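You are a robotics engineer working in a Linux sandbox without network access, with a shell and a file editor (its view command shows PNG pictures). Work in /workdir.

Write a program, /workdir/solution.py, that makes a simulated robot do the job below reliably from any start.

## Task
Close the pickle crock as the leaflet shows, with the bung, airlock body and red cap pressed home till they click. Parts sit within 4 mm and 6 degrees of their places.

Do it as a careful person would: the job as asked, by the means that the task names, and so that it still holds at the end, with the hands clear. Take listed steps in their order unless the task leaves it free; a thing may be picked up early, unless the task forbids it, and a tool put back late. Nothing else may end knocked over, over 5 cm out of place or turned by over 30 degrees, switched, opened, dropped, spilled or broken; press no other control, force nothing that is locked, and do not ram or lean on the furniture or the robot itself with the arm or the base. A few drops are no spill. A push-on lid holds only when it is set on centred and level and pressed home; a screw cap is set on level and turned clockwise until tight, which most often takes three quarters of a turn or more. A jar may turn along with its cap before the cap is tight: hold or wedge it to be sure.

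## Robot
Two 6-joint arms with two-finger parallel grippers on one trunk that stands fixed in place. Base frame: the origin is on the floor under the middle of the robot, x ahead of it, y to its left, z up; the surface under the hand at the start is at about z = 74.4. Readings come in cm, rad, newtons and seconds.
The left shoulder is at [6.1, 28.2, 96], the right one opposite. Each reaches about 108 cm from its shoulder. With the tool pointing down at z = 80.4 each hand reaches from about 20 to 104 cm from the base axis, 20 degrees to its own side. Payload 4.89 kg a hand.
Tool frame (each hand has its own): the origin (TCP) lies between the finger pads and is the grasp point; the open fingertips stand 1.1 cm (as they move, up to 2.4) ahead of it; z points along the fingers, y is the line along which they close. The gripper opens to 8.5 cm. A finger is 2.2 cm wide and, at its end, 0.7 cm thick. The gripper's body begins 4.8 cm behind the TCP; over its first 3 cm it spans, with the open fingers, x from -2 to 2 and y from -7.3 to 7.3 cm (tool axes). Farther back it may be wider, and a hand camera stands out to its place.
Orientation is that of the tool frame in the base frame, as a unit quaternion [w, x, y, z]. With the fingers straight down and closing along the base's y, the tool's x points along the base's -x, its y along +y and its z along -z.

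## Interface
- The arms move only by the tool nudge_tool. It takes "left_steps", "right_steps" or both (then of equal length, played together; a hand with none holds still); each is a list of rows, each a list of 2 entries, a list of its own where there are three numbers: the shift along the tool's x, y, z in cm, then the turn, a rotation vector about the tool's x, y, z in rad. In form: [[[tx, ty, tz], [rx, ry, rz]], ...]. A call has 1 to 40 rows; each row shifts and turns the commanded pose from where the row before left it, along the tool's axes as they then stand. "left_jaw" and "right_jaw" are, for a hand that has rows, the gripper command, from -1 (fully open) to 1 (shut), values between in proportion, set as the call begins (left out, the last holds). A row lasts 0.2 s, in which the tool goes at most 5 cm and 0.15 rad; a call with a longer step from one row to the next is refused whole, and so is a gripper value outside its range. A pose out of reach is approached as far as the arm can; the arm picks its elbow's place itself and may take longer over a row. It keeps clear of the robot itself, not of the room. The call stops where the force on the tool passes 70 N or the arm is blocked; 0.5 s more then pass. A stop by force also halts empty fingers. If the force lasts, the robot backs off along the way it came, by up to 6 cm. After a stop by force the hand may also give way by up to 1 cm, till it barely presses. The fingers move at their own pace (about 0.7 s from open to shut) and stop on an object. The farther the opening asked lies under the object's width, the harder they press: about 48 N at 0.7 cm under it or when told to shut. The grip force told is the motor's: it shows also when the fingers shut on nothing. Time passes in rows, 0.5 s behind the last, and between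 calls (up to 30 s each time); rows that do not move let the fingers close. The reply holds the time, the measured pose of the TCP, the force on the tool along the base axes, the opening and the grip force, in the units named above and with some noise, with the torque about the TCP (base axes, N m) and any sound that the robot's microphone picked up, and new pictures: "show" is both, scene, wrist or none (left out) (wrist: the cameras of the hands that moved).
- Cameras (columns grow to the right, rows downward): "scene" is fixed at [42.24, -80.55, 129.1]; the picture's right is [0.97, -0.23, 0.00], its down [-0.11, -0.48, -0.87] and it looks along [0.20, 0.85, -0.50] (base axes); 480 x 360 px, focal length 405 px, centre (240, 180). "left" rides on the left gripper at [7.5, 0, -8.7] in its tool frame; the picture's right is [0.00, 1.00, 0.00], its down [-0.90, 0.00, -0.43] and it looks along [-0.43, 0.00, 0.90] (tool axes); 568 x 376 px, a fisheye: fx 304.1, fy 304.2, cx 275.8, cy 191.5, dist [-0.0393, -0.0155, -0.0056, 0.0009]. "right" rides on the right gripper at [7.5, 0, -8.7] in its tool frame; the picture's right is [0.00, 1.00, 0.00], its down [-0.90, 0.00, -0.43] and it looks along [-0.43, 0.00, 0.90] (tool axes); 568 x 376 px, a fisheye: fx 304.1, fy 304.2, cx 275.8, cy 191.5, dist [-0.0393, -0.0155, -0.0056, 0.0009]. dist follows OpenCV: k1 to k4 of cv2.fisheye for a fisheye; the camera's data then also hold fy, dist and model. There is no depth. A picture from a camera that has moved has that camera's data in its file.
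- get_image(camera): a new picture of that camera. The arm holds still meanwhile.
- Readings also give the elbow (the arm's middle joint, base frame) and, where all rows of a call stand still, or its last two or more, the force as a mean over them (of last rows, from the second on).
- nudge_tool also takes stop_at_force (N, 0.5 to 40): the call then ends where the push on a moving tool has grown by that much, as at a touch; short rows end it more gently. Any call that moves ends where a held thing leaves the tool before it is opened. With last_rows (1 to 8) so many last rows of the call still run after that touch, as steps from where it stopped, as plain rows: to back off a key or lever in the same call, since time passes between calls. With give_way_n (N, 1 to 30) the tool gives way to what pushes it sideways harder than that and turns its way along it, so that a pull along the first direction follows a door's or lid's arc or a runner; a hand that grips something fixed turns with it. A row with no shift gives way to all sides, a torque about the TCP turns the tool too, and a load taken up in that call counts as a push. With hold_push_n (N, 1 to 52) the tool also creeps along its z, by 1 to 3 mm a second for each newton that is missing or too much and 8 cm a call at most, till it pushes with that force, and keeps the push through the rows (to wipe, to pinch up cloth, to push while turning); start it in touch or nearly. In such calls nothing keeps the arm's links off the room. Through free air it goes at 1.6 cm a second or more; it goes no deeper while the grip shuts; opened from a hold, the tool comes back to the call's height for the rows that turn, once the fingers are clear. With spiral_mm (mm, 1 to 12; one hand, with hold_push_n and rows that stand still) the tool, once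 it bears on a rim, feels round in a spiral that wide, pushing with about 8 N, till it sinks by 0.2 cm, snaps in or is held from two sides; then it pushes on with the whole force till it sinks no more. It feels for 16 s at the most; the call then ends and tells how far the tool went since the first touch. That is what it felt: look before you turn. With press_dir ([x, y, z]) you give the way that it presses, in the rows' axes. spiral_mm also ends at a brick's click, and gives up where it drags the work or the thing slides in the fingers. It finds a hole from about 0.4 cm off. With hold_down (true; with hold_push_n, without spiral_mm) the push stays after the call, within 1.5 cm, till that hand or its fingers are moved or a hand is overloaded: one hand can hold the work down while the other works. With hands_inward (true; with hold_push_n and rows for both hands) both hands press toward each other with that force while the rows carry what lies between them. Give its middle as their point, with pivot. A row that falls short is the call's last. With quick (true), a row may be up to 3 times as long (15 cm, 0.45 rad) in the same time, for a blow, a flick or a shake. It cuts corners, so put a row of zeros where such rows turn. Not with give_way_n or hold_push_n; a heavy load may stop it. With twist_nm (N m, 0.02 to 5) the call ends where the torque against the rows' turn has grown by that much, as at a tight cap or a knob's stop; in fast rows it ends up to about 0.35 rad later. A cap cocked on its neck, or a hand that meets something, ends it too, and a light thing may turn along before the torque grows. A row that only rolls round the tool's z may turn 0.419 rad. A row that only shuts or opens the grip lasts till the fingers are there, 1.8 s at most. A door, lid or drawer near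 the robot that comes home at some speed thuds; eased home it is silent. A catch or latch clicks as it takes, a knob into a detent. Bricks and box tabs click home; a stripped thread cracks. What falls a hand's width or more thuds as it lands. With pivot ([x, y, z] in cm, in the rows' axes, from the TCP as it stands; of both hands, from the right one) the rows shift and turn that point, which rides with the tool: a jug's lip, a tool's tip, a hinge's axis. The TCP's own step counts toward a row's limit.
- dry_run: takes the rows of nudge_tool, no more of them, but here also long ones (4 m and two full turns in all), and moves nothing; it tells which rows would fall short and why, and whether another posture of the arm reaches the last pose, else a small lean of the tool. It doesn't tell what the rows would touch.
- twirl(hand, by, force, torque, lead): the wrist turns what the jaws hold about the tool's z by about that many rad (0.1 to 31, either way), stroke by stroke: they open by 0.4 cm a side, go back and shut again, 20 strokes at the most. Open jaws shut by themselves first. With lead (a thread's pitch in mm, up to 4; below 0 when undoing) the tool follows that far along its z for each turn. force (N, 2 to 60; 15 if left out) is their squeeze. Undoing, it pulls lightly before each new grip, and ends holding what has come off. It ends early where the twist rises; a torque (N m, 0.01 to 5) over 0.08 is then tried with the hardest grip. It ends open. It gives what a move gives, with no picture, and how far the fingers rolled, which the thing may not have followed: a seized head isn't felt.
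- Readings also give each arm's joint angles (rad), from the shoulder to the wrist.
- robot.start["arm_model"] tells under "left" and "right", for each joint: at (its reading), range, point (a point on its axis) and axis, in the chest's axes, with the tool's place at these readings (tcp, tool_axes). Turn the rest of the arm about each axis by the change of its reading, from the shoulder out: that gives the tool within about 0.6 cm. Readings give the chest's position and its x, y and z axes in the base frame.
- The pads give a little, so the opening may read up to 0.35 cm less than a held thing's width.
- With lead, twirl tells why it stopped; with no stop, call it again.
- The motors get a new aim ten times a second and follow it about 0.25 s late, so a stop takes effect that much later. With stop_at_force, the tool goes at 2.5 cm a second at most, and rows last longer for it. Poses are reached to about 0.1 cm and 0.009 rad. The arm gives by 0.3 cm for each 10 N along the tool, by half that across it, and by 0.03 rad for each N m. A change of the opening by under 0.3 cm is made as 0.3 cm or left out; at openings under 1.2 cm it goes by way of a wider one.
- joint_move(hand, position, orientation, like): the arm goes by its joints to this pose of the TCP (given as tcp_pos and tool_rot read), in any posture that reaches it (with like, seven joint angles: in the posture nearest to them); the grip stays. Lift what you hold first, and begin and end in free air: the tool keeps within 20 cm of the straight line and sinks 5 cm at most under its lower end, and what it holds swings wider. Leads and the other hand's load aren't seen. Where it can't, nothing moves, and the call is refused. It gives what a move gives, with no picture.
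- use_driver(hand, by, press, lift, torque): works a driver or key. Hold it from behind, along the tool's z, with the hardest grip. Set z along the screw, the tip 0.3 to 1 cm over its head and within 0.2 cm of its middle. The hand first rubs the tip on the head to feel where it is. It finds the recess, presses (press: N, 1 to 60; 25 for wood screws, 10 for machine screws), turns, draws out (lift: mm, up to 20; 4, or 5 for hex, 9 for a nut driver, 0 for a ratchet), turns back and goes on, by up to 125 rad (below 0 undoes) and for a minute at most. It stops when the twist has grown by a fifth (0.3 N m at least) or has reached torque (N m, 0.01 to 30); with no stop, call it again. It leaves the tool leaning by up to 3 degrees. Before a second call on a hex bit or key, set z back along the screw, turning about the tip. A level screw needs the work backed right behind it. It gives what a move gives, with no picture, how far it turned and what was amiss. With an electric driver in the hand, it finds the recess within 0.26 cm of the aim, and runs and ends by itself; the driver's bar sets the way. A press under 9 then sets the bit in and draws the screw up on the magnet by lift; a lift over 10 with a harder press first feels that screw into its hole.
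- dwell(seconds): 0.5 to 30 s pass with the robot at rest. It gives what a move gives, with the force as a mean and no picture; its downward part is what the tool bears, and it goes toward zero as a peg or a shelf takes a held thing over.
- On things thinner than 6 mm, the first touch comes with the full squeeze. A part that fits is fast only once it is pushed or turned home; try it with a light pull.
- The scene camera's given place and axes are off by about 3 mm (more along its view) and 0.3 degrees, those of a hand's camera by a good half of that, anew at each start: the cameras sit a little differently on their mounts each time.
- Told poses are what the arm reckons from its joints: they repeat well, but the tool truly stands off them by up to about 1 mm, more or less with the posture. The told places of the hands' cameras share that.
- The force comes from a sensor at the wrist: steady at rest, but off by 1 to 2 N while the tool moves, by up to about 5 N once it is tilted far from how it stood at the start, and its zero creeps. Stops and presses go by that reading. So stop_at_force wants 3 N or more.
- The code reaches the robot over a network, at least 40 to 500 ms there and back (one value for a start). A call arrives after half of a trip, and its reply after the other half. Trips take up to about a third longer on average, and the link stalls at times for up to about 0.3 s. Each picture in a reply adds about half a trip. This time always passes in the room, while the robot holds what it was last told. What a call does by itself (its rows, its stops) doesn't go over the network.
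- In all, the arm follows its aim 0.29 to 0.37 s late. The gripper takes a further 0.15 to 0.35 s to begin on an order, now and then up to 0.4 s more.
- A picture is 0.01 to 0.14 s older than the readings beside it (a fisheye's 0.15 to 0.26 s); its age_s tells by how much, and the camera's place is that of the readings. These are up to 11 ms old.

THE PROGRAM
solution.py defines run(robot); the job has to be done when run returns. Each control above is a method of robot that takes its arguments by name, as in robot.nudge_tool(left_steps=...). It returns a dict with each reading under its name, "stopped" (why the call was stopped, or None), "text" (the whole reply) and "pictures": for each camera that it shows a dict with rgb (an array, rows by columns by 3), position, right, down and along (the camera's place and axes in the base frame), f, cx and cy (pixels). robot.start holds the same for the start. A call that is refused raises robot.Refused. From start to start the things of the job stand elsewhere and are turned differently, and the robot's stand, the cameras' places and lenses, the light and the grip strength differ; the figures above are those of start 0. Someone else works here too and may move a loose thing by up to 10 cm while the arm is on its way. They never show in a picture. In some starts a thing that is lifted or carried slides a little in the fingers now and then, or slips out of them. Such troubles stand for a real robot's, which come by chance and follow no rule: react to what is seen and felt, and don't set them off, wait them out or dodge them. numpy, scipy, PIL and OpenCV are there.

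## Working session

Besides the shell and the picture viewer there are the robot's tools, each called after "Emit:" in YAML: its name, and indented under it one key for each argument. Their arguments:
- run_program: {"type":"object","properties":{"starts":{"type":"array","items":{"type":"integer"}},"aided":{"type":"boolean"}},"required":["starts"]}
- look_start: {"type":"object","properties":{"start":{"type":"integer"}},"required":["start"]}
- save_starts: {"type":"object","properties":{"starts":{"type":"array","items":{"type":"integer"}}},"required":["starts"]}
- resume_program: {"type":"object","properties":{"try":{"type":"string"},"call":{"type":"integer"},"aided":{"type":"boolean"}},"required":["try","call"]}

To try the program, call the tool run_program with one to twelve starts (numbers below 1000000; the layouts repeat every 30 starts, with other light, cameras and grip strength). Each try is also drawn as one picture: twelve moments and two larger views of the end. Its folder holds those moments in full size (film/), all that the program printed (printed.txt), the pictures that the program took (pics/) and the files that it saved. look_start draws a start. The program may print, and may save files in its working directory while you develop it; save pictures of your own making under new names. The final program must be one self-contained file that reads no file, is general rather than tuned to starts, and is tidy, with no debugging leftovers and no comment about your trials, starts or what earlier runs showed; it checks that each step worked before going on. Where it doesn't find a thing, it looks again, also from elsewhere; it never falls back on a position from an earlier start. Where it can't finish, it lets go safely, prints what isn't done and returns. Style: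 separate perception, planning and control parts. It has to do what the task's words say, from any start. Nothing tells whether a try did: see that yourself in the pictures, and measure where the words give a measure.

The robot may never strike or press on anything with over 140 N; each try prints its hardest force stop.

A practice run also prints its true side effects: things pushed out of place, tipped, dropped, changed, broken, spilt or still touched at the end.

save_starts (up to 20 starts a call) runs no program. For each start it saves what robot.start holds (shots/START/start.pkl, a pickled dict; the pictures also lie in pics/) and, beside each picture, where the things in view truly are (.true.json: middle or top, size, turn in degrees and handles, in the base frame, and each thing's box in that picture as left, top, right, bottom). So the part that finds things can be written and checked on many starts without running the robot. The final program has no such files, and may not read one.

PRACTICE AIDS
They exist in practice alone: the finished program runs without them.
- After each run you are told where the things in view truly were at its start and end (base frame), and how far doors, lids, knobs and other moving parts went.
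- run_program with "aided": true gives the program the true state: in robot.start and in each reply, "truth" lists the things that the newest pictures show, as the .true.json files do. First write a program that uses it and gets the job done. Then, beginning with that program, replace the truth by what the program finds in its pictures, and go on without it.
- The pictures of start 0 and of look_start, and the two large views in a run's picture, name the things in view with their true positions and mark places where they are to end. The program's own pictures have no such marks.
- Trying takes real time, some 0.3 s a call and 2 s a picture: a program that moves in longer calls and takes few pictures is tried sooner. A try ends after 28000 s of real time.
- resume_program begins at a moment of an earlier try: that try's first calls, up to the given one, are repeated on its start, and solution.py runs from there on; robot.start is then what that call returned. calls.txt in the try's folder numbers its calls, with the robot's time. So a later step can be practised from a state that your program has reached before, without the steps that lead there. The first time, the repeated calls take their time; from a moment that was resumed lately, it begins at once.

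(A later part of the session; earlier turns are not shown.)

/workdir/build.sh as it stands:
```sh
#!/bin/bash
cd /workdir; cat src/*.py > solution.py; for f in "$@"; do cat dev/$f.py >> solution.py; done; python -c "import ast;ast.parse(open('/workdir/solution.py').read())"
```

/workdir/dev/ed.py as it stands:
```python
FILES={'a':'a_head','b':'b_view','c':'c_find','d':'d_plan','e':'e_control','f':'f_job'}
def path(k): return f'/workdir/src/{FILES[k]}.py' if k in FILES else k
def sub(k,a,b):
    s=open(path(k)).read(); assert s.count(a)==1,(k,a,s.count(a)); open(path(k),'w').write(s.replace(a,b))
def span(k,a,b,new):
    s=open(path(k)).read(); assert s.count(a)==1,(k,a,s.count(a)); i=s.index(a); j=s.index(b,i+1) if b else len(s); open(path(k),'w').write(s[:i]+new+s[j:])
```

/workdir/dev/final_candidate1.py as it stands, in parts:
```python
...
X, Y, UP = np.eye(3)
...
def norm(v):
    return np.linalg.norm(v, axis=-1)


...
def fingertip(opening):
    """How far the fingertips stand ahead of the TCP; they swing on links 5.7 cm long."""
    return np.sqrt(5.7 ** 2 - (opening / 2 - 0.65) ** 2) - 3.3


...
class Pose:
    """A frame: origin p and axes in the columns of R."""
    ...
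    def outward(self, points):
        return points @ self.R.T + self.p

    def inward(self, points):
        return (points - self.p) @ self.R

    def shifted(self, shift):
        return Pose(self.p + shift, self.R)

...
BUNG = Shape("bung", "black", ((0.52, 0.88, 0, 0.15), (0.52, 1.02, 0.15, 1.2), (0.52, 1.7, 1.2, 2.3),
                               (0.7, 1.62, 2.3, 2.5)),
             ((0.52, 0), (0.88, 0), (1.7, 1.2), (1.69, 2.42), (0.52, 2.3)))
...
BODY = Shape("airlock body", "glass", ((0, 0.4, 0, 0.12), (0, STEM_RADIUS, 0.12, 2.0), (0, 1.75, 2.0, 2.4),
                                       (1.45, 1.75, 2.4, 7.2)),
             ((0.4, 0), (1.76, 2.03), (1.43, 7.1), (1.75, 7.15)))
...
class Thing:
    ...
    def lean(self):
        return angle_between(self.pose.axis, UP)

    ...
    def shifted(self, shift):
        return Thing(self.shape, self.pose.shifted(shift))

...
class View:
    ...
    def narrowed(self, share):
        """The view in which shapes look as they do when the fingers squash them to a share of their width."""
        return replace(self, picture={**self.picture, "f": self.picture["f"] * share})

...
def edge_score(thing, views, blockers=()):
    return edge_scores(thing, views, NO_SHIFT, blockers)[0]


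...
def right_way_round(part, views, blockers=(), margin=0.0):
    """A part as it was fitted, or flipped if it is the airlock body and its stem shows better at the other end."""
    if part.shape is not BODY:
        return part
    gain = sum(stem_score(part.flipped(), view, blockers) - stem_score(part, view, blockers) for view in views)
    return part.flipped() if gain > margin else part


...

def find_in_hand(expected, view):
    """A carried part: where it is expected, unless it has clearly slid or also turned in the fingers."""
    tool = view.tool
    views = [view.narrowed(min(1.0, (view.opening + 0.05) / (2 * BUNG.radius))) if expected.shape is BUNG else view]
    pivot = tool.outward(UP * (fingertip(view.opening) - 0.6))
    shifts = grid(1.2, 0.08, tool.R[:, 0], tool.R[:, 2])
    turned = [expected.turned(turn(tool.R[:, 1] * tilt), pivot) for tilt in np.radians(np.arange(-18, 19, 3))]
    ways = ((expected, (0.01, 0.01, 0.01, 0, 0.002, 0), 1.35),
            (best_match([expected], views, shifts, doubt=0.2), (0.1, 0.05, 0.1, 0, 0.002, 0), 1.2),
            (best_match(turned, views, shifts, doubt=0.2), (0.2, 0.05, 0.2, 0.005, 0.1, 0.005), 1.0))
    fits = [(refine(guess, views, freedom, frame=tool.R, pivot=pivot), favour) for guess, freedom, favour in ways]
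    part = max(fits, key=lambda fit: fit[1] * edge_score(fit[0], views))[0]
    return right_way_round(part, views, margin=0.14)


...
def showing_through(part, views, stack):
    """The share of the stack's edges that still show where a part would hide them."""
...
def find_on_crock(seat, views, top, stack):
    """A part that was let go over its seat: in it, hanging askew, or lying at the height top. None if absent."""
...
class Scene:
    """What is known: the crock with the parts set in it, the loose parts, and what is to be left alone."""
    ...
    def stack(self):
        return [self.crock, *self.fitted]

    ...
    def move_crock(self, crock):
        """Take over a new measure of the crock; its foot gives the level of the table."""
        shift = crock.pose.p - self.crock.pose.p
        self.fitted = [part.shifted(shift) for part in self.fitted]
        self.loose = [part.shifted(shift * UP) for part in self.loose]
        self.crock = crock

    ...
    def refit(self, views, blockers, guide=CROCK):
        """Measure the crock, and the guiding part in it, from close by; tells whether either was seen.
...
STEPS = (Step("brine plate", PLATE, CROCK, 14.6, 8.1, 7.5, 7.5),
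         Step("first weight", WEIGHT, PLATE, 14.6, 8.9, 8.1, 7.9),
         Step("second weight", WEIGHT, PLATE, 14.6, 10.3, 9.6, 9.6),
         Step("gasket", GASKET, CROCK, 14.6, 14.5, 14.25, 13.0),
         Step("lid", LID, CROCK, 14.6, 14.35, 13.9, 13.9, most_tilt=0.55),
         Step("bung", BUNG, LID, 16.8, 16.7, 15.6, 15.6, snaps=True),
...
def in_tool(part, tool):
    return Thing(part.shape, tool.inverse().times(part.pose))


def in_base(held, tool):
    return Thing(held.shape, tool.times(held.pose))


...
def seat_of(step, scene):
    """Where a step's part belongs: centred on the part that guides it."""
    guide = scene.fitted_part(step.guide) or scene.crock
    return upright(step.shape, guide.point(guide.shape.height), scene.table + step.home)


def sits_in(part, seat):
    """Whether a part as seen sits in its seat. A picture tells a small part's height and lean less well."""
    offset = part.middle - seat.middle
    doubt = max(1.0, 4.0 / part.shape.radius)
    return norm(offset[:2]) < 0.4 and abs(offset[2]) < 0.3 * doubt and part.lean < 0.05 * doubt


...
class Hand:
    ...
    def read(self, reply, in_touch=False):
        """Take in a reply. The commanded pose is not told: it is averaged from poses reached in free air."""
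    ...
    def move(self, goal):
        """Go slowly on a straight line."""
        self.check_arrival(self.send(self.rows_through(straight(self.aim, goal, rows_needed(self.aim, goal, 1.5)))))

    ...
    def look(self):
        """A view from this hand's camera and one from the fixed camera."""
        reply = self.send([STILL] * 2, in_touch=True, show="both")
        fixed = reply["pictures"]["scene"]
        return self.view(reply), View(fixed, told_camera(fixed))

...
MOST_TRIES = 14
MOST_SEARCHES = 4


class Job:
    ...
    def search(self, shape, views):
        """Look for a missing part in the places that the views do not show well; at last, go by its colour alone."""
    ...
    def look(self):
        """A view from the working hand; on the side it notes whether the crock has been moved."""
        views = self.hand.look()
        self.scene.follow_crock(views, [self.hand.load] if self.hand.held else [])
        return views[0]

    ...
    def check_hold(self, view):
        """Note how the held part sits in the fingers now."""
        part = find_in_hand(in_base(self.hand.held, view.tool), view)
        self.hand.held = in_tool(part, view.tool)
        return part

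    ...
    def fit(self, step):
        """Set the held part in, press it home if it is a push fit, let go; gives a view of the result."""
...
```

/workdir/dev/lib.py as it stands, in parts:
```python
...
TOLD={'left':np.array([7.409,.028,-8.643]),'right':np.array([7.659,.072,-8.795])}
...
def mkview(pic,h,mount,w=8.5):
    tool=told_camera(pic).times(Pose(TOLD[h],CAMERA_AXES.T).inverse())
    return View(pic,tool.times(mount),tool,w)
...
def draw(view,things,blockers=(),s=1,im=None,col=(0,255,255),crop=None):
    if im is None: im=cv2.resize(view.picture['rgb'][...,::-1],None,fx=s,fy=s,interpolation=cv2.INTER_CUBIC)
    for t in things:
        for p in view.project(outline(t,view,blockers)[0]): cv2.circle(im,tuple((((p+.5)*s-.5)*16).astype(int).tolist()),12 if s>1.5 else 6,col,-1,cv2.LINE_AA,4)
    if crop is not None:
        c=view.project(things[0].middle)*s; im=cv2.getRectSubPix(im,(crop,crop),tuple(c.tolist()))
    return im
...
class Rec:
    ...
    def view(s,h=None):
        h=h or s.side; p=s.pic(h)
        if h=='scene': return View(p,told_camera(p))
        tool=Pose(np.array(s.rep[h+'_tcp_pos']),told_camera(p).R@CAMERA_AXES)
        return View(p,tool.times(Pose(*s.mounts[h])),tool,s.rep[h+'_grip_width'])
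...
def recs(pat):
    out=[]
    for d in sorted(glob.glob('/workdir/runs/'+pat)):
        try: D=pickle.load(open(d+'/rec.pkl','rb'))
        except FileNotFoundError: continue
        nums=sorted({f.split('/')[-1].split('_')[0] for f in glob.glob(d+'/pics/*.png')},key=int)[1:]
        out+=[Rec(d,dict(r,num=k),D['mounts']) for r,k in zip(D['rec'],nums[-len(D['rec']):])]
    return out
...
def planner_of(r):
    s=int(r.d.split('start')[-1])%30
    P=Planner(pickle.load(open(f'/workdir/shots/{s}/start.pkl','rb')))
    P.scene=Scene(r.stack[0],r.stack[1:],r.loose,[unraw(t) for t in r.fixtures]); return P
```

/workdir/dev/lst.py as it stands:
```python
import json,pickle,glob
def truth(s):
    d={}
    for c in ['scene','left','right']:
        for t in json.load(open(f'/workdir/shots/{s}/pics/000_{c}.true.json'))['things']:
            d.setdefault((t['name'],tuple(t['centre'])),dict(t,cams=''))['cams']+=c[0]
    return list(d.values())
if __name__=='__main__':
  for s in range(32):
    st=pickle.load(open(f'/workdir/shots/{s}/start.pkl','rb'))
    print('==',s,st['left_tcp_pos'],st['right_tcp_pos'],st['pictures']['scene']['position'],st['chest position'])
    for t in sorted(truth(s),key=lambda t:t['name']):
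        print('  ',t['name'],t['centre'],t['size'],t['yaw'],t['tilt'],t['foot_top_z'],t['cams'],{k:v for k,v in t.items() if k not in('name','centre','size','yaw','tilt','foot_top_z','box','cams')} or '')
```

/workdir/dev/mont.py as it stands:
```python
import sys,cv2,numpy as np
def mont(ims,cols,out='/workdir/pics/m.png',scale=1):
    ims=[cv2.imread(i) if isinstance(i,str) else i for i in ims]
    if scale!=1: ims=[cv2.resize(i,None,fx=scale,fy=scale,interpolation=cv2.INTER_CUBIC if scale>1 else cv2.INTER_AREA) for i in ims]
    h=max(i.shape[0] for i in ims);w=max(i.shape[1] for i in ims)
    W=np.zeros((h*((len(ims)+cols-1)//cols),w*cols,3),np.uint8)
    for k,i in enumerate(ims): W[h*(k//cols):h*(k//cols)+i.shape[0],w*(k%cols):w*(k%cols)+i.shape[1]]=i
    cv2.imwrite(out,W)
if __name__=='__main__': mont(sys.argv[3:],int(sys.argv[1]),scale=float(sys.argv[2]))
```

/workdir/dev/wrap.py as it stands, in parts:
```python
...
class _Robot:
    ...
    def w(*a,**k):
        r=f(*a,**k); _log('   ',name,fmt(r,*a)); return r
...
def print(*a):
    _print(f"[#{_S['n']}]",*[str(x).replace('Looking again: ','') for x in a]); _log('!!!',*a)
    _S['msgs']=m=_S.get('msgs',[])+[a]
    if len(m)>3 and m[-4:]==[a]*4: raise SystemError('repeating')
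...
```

Emit:
run_program:
  starts: [135,127]

```text
start 135: the program ran to its end; ended at 354 s after 163 calls; force stops 0; side effects: none; picture: runs/033_start135/film.png
truly, at the start (base frame, cm): pickle crock middle [70.1, -23.1, 80.6], turned -99.0 degrees; brine plate middle [57.8, -2.6, 75.8], turned 159.0 degrees; crock weight middle [63.6, 14.9, 74.2], turned -147.0 degrees; crock weight middle [78.0, 7.0, 74.2], turned 88.0 degrees; crock gasket middle [84.3, -7.8, 73.8], turned -99.0 degrees; crock lid middle [78.0, -45.6, 74.8], turned -94.0 degrees; airlock float middle [56.8, -32.7, 74.9], turned 8.0 degrees; rubber bung middle [49.6, -22.4, 74.6], turned -118.0 degrees; airlock body middle [48.0, -32.1, 75.1], turned -168.0 degrees; airlock cap middle [36.2, -39.0, 74.0], turned 115.0 degrees; airlock holder middle [63.0, -53.8, 74.5], turned -103.0 degrees
truly, at the end (base frame, cm): pickle crock middle [70.1, -23.1, 80.6], turned -99.0 degrees; brine plate middle [70.2, -23.1, 83.3], turned 129.0 degrees; crock weight middle [70.3, -23.1, 83.9], turned -177.0 degrees; crock weight middle [70.3, -23.2, 82.2], turned 57.0 degrees; crock gasket middle [70.1, -23.0, 86.8], turned -98.0 degrees; crock lid middle [70.2, -23.1, 88.7], turned -78.0 degrees; airlock float middle [70.3, -23.1, 94.2], turned 9.0 degrees; rubber bung middle [70.2, -23.1, 90.2], turned -134.0 degrees; airlock body middle [70.3, -23.1, 93.0], turned -165.0 degrees; airlock cap middle [70.3, -23.1, 96.5], turned 131.0 degrees
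[#163] The crock is closed.

start 127: the program ran to its end; ended at 472 s after 182 calls; force stops 0; side effects: none; picture: runs/033_start127/film.png
truly, at the start (base frame, cm): pickle crock middle [78.1, 20.7, 81.4], turned -77.0 degrees; brine plate middle [67.1, 39.6, 76.6], turned -74.0 degrees; crock weight middle [52.0, 27.1, 75.0], turned 78.0 degrees; crock weight middle [61.4, 52.8, 75.0], turned -139.0 degrees; crock gasket middle [82.7, 42.7, 74.6], turned 16.0 degrees; crock lid middle [88.0, 3.6, 75.6], turned -158.0 degrees; airlock float middle [58.2, 3.7, 75.7], turned -74.0 degrees; rubber bung middle [72.6, 31.3, 75.4], turned -167.0 degrees; airlock body middle [62.9, -13.4, 75.9], turned 157.0 degrees; airlock cap middle [65.9, 12.5, 74.8], turned 151.0 degrees; airlock holder middle [87.0, -10.4, 75.3], turned -76.0 degrees
truly, at the end (base frame, cm): pickle crock middle [78.1, 20.7, 81.4], turned -77.0 degrees; crock gasket middle [78.1, 20.8, 87.6], turned 0.0 degrees; crock lid middle [78.2, 20.7, 89.5], turned -143.0 degrees; airlock float middle [78.2, 20.7, 95.1], turned -43.0 degrees; rubber bung middle [78.2, 20.7, 91.0], turned -165.0 degrees; airlock body middle [78.2, 20.7, 93.9], turned -136.0 degrees; airlock cap middle [78.2, 20.7, 97.3], turned 75.0 degrees
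[#182] The crock is closed.
```

```bash
cd /workdir/dev && cat /workdir/runs/032_start135/pics/138_right.json | head -c 500; echo; grep -n "body" /workdir/runs/033_start135/log.txt | cut -c1-200 | head; cat > /tmp/p.py <<'E'
from lib import *
import copy
def load(d,n,mounts,w):
    h=n.split('_')[1]; p=json.load(open(f'/workdir/runs/{d}/pics/{n}.json')); p['rgb']=np.ascontiguousarray(cv2.imread(f'/workdir/runs/{d}/pics/{n}.png')[...,::-1])
    return p,h
R=recs('033_start135')
r=[r for r in R if r.held and r.held.shape is BODY][0]
print(r.num,r.held.middle,r.held.pose.axis, {k:v for k,v in r.rep['pictures']['right'].items() if k!='rgb'})
E
./py
```

```text
{"position": [57.67, -22.93, 101.3], "right": [0.0012, 1.0, 0.0054], "down": [0.4415, -0.0053, 0.8973], "along": [0.8973, 0.0012, -0.4415], "f": 304.1, "cx": 275.8, "cy": 191.5, "fy": 304.2, "dist": [-0.0393, -0.0155, -0.0056, 0.0009], "model": "fisheye", "age_s": 0.177}
6:    read_scene table 73.20 crock[ 70.2 -23.1]; asket[84.3 -7.7]; lid[ 78.  -45.6]; plate[57.8 -2.5]; eight[63.6 15. ]; eight[78.   7.1]; d cap[ 36.2 -38.9]; float[ 56.8 -32.6]; bung[ 49.6 -22.3];  b
149:    find_closely airlock body@[ 48.02 -32.11  75.  ] lean90 sc0.43
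152:    find_near airlock body@[ 48.   -32.13  75.  ] lean90 moved[-0.02 -0.02  0.  ] sc0.44
159:    find_in_hand airlock body@[ 70.22 -23.    96.92] lean0 moved[0. 0. 0.] sc0.29
174:    find_near airlock body@[ 70.35 -23.11  92.95] lean0 moved[ 0.02 -0.02  0.  ] sc0.39
186:    find_near airlock body@[ 70.22 -23.14  92.95] lean0 moved[-0.08  0.04  0.  ] sc0.50
209:    find_near airlock body@[ 70.23 -23.11  92.95] lean0 moved[0.01 0.01 0.  ] sc0.53
138 [0.553 0.    2.29 ] [-0.614 -0.    -0.789] {'position': array([ 57.84, -22.92, 101.34]), 'right': array([-0.   ,  1.   ,  0.001]), 'down': array([ 0.452, -0.001,  0.892]), 'along': array([ 0.892,  0.001, -0.452]), 'f': 304.1, 'cx': 275.8, 'cy': 191.5, 'fy': 304.2, 'dist': array([-0.039, -0.015, -0.006,  0.001]), 'model': 'fisheye', 'age_s': 0.167}
```

```bash
cd /workdir/dev && cat >> lib.py <<'E'
def loadview(d,n,mounts,w):
    h=n.split('_')[1]; p=json.load(open(f'/workdir/runs/{d}/pics/{n}.json')); p['rgb']=np.ascontiguousarray(cv2.imread(f'/workdir/runs/{d}/pics/{n}.png')[...,::-1])
    return mkview(p,h,Pose(*mounts[h]),w)
E
cat > /tmp/p.py <<'E'
from lib import *
R=recs('033_start135')
r=[r for r in R if r.held and r.held.shape is BODY][0]
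sc=planner_of(r).scene; held=r.held; ims=[]
print(r.view().tool.inward(np.array(r.rep['pictures']['right']['position'])),TOLD)
for n in '138_right 140_right 150_right 159_right'.split():
    v=loadview('032_start135',n,r.mounts,3.5)
    e=in_base(held,v.tool); p=find_in_hand(e,v); held=in_tool(p,v.tool)
    sc.refit([v],[p],BUNG)
    print(n,held.middle,held.pose.axis,held.pose.p,round(edge_score(in_base(r.held,v.tool),[v]),3),round(edge_score(p,[v]),3),sc.crock.middle,sc.fitted[-1].middle)
    ims.append(draw(v,[p,sc.fitted[-1]],s=2.2,crop=620))
R=recs('033_start127')
r=[r for r in R if len(r.stack)==8 and not r.held][-1]; sc=planner_of(r).scene; print(r.num)
v=loadview('032_start127','187_left',r.mounts,8.5); st=STEPS[7]
for v in (v,r.view()):
    sc.refit([v],[seat_of(st,sc)]); seat=seat_of(st,sc); p=find_on_crock(seat,[v],sc.table+st.clear,sc.stack)
    print(p and (p.middle-seat.middle,p.lean,edge_score(p,[v],sc.stack),showing_through(p,[v],sc.stack)))
mont(ims[:2],2)
E
./py
```

```text
[ 7.658  0.086 -8.77 ] {'left': array([ 7.409,  0.028, -8.643]), 'right': array([ 7.659,  0.072, -8.795])}
138_right [ 1.03  -0.008  1.278] [-0.614 -0.    -0.789] [ 3.241 -0.008  4.119] 0.254 0.386 [ 70.127 -23.094  80.551] [ 70.245 -23.102  90.101]
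140_right [ 1.097 -0.01   1.095] [-0.614 -0.    -0.789] [ 3.308 -0.01   3.936] 0.279 0.384 [ 70.149 -23.078  80.551] [ 70.265 -23.095  90.101]
150_right [1.117 0.003 0.999] [-0.614 -0.    -0.789] [3.328 0.003 3.84 ] 0.276 0.327 [ 70.15  -23.074  80.551] [ 70.251 -23.085  90.101]
159_right [1.119 0.002 1.002] [-0.614 -0.    -0.789] [3.329 0.002 3.844] 0.276 0.296 [ 70.149 -23.107  80.551] [ 70.241 -23.097  90.101]
186
(array([ 0.   , -0.004, -0.012]), 0.0020483350128749213, np.float64(0.3443667809696804), np.float64(0.0))
(array([ 0.006, -0.009, -0.028]), 0.004759241617335078, np.float64(0.34915915552000426), np.float64(0.0))
```

View /workdir/pics/m.png

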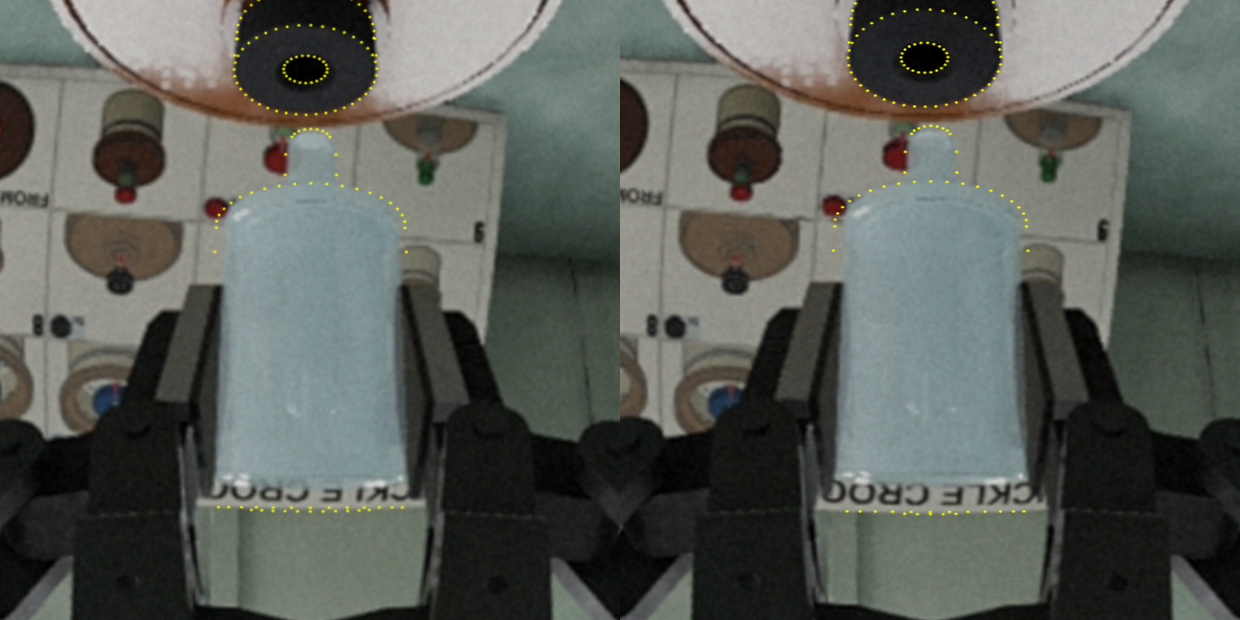

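```bash
cd /workdir/dev && cat > /tmp/p.py <<'E'
from lib import *
import re
n=0
for d in sorted(glob.glob('/workdir/runs/0[23]*')):
    try: L=open(d+'/log.txt').read().splitlines()
    except: continue
    if d.split('/')[-1][:3] not in('027','030','031','033'): continue
    for l in L:
        m=re.search(r'find_in_hand (.*?)@.*lean(\d+) moved\[(.*?)\] sc(.*)',l)
        if m:
            n+=1; v=np.array(m[3].split(),float)
            if norm(v)>.2: print(d[-12:],m[1],m[2],v,m[4])
print(n)
# margin of seat check under perturbed state
rng=np.random.default_rng(0); import collections; C=collections.Counter(); N=collections.Counter()
for pat in ('031_*','033_*'):
  R=recs(pat)
  for a,r in zip(R,R[1:]):
    if a.held and not r.held and a.d==r.d and len(r.stack)==len(a.stack) and 'scene' in r.rep['pictures']:
        st=STEPS[len(r.stack)-1]; v=r.view()
        if st.snaps or norm((v.tool.p-r.stack[0].middle)[:2])>8: continue
        for k in range(5):
            sc=Scene(r.stack[0],list(r.stack[1:]),[],[]); sc.move_crock(sc.crock.shifted(rng.normal(size=3)*[.05,.05,.1]))
            sc.fitted=[t.shifted(rng.normal(size=3)*[.04,.04,0]) for t in sc.fitted]
            sc.refit([v],[seat_of(st,sc)]); seat=seat_of(st,sc); p=find_on_crock(seat,[v],sc.table+st.clear,sc.stack); N[st.name]+=1
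            if not(p and sits_in(p,seat)): C[st.name]+=1; print(r.d[-12:],r.num,st.name,p and (p.middle-seat.middle,round(p.lean,2),round(edge_score(p,[v],sc.stack),2)))
print(C,N)
E
./py
```

```text
027_start102 weight 0 [-0.11 -0.    0.18] 0.50
027_start102 airlock body 0 [ 0.16 -0.01 -0.32] 0.40
027_start103 bung 0 [-0.15 -0.02  0.15] 0.34
027_start103 airlock body 0 [ 0.11 -0.01 -0.2 ] 0.41
027_start105 airlock body 0 [ 0.17 -0.02 -0.26] 0.36
027_start106 bung 0 [-0.13 -0.02  0.2 ] 0.32
027_start107 brine plate 0 [ 0.1   0.01 -0.26] 0.53
030_start312 brine plate 0 [ 0.04 -0.02 -0.22] 0.55
030_start312 airlock body 0 [ 0.12  0.   -0.23] 0.42
030_start324 bung 0 [ 0.18  0.01 -0.34] 0.25
030_start324 float 0 [ 0.24 -0.   -0.25] 0.47
030_start328 airlock body 0 [ 0.14 -0.01 -0.25] 0.49
031_start112 airlock body 0 [-0.07 -0.01  0.32] 0.34
031_start112 red cap 0 [-0.01  0.01  0.28] 0.39
031_start113 airlock body 0 [ 0.16 -0.02 -0.15] 0.46
031_start115 gasket 0 [-0.05 -0.06  0.99] 0.44
031_start116 bung 0 [-0.15 -0.    0.22] 0.25
031_start116 airlock body 0 [ 0.15  0.01 -0.32] 0.40
031_start117 airlock body 5 [-0.06 -0.01 -0.43] 0.55
031_start118 airlock body 0 [ 0.19 -0.02 -0.17] 0.46
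031_start119 airlock body 0 [-0.21 -0.01 -0.36] 0.37
031_start122 gasket 0 [-0.1  -0.01  0.5 ] 0.42
031_start122 airlock body 0 [ 0.09 -0.   -0.19] 0.44
033_start127 airlock body 0 [ 0.17  0.01 -0.18] 0.44
336
031_start117 028 brine plate None
033_start127 103 lid (array([-0.241, -0.129,  0.327]), 0.01, np.float64(0.54))
Counter({'brine plate': 1, 'lid': 1}) Counter({'brine plate': 70, 'first weight': 70, 'second weight': 70, 'gasket': 70, 'lid': 70, 'float': 70})
```

```bash
cd /workdir/dev && grep -n "find_in_hand" *.py | grep -v "^sol\|^final" | cut -c1-220; cat > /tmp/p.py <<'E'
from ed import *
sub('c','''def find_in_hand(expected, view):
    """A carried part: where it is expected, unless it has clearly slid or also turned in the fingers."""
    tool = view.tool
    views = [view.narrowed(min(1.0, (view.opening + 0.05) / (2 * BUNG.radius))) if expected.shape is BUNG else view]
    pivot = tool.outward(UP * (fingertip(view.opening) - 0.6))''','''def find_in_hand(expected, views):
    """A carried part: where it is expected, unless all views show that it has slid or also turned in the fingers."""
    tool, opening = views[0].tool, views[0].opening
    if expected.shape is BUNG:
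        views = [view.narrowed(min(1.0, (opening + 0.05) / (2 * BUNG.radius))) for view in views]
    pivot = tool.outward(UP * (fingertip(opening) - 0.6))''')
sub('c','''    part = max(fits, key=lambda fit: fit[1] * edge_score(fit[0], views))[0]
    return right_way_round(part, views, margin=0.14)''','''    part = max(fits, key=lambda fit: fit[1] * min(edge_score(fit[0], [view]) for view in views))[0]
    return right_way_round(part, views, margin=0.14 * len(views))''')
sub('f','''        """Note how the held part sits in the fingers now."""
        part = find_in_hand(in_base(self.hand.held, view.tool), view)
        self.hand.held = in_tool(part, view.tool)
        return part''','''        """Note how the held part sits in the fingers now; a long slide has to show against a second background too."""
        hand, here = self.hand, self.hand.aim
        expected = in_base(hand.held, view.tool)
        part = find_in_hand(expected, [view])
        if norm(part.middle - expected.middle) > LONG_SLIDE:
            hand.move(here.shifted(UP * 2.5))
            part = find_in_hand(expected, [view, replace(view, picture=self.look().picture)])
            hand.move(here)
        hand.held = in_tool(part, view.tool)
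        return part''')
sub('f','MOST_SEARCHES = 4\n','MOST_SEARCHES = 4\nLONG_SLIDE = 0.4\n')
E
./py; cat > /tmp/p.py <<'E'
from lib import *
R=recs('033_start135')
r=[r for r in R if r.held and r.held.shape is BODY][0]
v=loadview('032_start135','138_right',r.mounts,3.5); w=loadview('032_start135','168_right',r.mounts,3.5)
e=in_base(r.held,v.tool)
for V in ([v],[v,replace(v,picture=w.picture)],[v,replace(v,picture=r.view().picture)]):
    p=find_in_hand(e,V); print(p.middle-e.middle,[round(edge_score(p,[x]),2) for x in V])
E
./py; cd ..; awk 'length>120' src/*.py
```

```text
b2.py:14:        a=find_in_hand(e,v); b=find_in_hand(e.flipped(),v)
b3.py:12:        v=r.view(); a=find_in_hand(in_base(r.held,v.tool),v)
e3.py:9:        f=find_in_hand(e,v)
e4.py:7:        m=re.search(r'find_in_hand ([a-z ]+)@',l)
ft.py:6:        m=re.search(r'find_in_hand ([a-z ]+)@',l)
v5.py:9:        f=find_in_hand(e,v)
wrap.py:46:_watch('find_in_hand',lambda r,t,v:f'{_err(r)} moved{(r.middle-t.middle)@v.tool.R} sc{edge_score(r,[v]):.2f}')
[-1.002 -0.01   0.499] [np.float64(0.39)]
[-0.249  0.01   0.04 ] [np.float64(0.32), np.float64(0.51)]
[-0.004  0.    -0.003] [np.float64(0.26), np.float64(0.29)]
```

```bash
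cd /workdir && sed -i "s/@v.tool.R} sc{edge_score(r,\[v\])/@v[0].tool.R} sc{edge_score(r,v)/" dev/wrap.py && grep -n find_in_hand dev/wrap.py && echo "LONG_SLIDE = -1" > dev/always.py && ./build.sh wrap always
```

```text
46:_watch('find_in_hand',lambda r,t,v:f'{_err(r)} moved{(r.middle-t.middle)@v[0].tool.R} sc{edge_score(r,v):.2f}')
```

Emit:
run_program:
  starts: [144,147,162]

```text
start 144: the program ran to its end; ended at 525 s after 210 calls; force stops 0; side effects: none; picture: runs/034_start144/film.png
truly, at the start (base frame, cm): pickle crock middle [83.5, 10.7, 82.0], turned 7.0 degrees; brine plate middle [72.1, 30.4, 77.2], turned -78.0 degrees; crock weight middle [77.0, 49.3, 75.5], turned 163.0 degrees; crock weight middle [93.2, 46.9, 75.5], turned -124.0 degrees; crock gasket middle [88.9, 32.1, 75.1], turned -77.0 degrees; crock lid middle [97.1, -4.5, 76.1], turned -172.0 degrees; airlock float middle [83.5, -3.6, 76.3], turned -54.0 degrees; rubber bung middle [102.8, 11.2, 75.9], turned -156.0 degrees; airlock body middle [64.4, 15.5, 76.4], turned 76.0 degrees; airlock cap middle [76.1, -9.4, 75.4], turned -126.0 degrees
truly, at the end (base frame, cm): pickle crock middle [83.5, 10.7, 82.0], turned 7.0 degrees; crock gasket middle [83.6, 10.8, 88.1], turned -92.0 degrees; crock lid middle [83.7, 10.7, 90.0], turned -157.0 degrees; airlock float middle [83.7, 10.7, 95.6], turned -115.0 degrees; rubber bung middle [83.7, 10.7, 91.5], turned -142.0 degrees; airlock body middle [83.7, 10.7, 94.4], turned 89.0 degrees; airlock cap middle [83.7, 10.7, 97.8], turned -111.0 degrees
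[#210] The crock is closed.

start 147: the program ran to its end; ended at 524 s after 232 calls; force stops 0; side effects: none; picture: runs/034_start147/film.png
truly, at the start (base frame, cm): pickle crock middle [84.4, 11.2, 81.4], turned 83.0 degrees; brine plate middle [61.1, 10.4, 76.6], turned -110.0 degrees; crock weight middle [81.3, 49.9, 75.0], turned 142.0 degrees; crock weight middle [63.6, 46.4, 75.0], turned -15.0 degrees; crock gasket middle [77.4, 31.9, 74.6], turned -108.0 degrees; crock lid middle [91.0, -6.9, 75.6], turned -82.0 degrees; airlock float middle [71.9, 1.1, 75.7], turned -111.0 degrees; rubber bung middle [94.3, -18.9, 75.4], turned 23.0 degrees; airlock body middle [75.6, -12.6, 75.9], turned 160.0 degrees; airlock cap middle [51.5, -8.3, 74.8], turned -131.0 degrees; airlock holder middle [84.7, -21.4, 75.3], turned -80.0 degrees
truly, at the end (base frame, cm): pickle crock middle [84.4, 11.2, 81.4], turned 83.0 degrees; crock gasket middle [84.4, 11.3, 87.6], turned -123.0 degrees; crock lid middle [84.4, 11.2, 89.5], turned -67.0 degrees; airlock float middle [84.5, 11.1, 95.1], turned -114.0 degrees; rubber bung middle [84.4, 11.2, 91.0], turned 37.0 degrees; airlock body middle [84.4, 11.1, 93.9], turned -135.0 degrees; airlock cap middle [84.4, 11.1, 97.3], turned -117.0 degrees
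[#69] the fingers did not get hold of the gasket.
[#232] The crock is closed.

start 162: the program ran to its end; ended at 562 s after 257 calls; force stops 0; side effects: none; picture: runs/034_start162/film.png
truly, at the start (base frame, cm): pickle crock middle [83.5, -18.2, 80.8], turned 78.0 degrees; brine plate middle [51.9, 11.3, 76.0], turned 36.0 degrees; crock weight middle [78.4, 18.7, 74.4], turned 166.0 degrees; crock weight middle [94.9, 13.8, 74.4], turned -125.0 degrees; crock gasket middle [78.9, 1.8, 74.0], turned -81.0 degrees; crock lid middle [81.5, -35.1, 75.0], turned -106.0 degrees; airlock float middle [70.5, -22.5, 75.1], turned -68.0 degrees; rubber bung middle [56.2, -25.8, 74.8], turned -177.0 degrees; airlock body middle [70.3, -12.2, 75.3], turned -45.0 degrees; airlock cap middle [44.2, -37.1, 74.2], turned 156.0 degrees; airlock holder middle [66.7, -44.3, 74.7], turned -105.0 degrees
truly, at the end (base frame, cm): pickle crock middle [83.5, -18.2, 80.8], turned 78.0 degrees; crock weight middle [83.7, -18.1, 84.1], turned 151.0 degrees; crock gasket middle [83.5, -18.1, 87.0], turned -95.0 degrees; crock lid middle [83.6, -18.3, 88.9], turned -90.0 degrees; airlock float middle [83.6, -18.3, 94.4], turned -114.0 degrees; rubber bung middle [83.6, -18.3, 90.4], turned -162.0 degrees; airlock body middle [83.6, -18.3, 93.2], turned -151.0 degrees; airlock cap middle [83.6, -18.3, 96.6], turned 171.0 degrees
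[#257] The crock is closed.
```

```bash
cd /workdir && ./build.sh wrap
```

```text
(no output)
```

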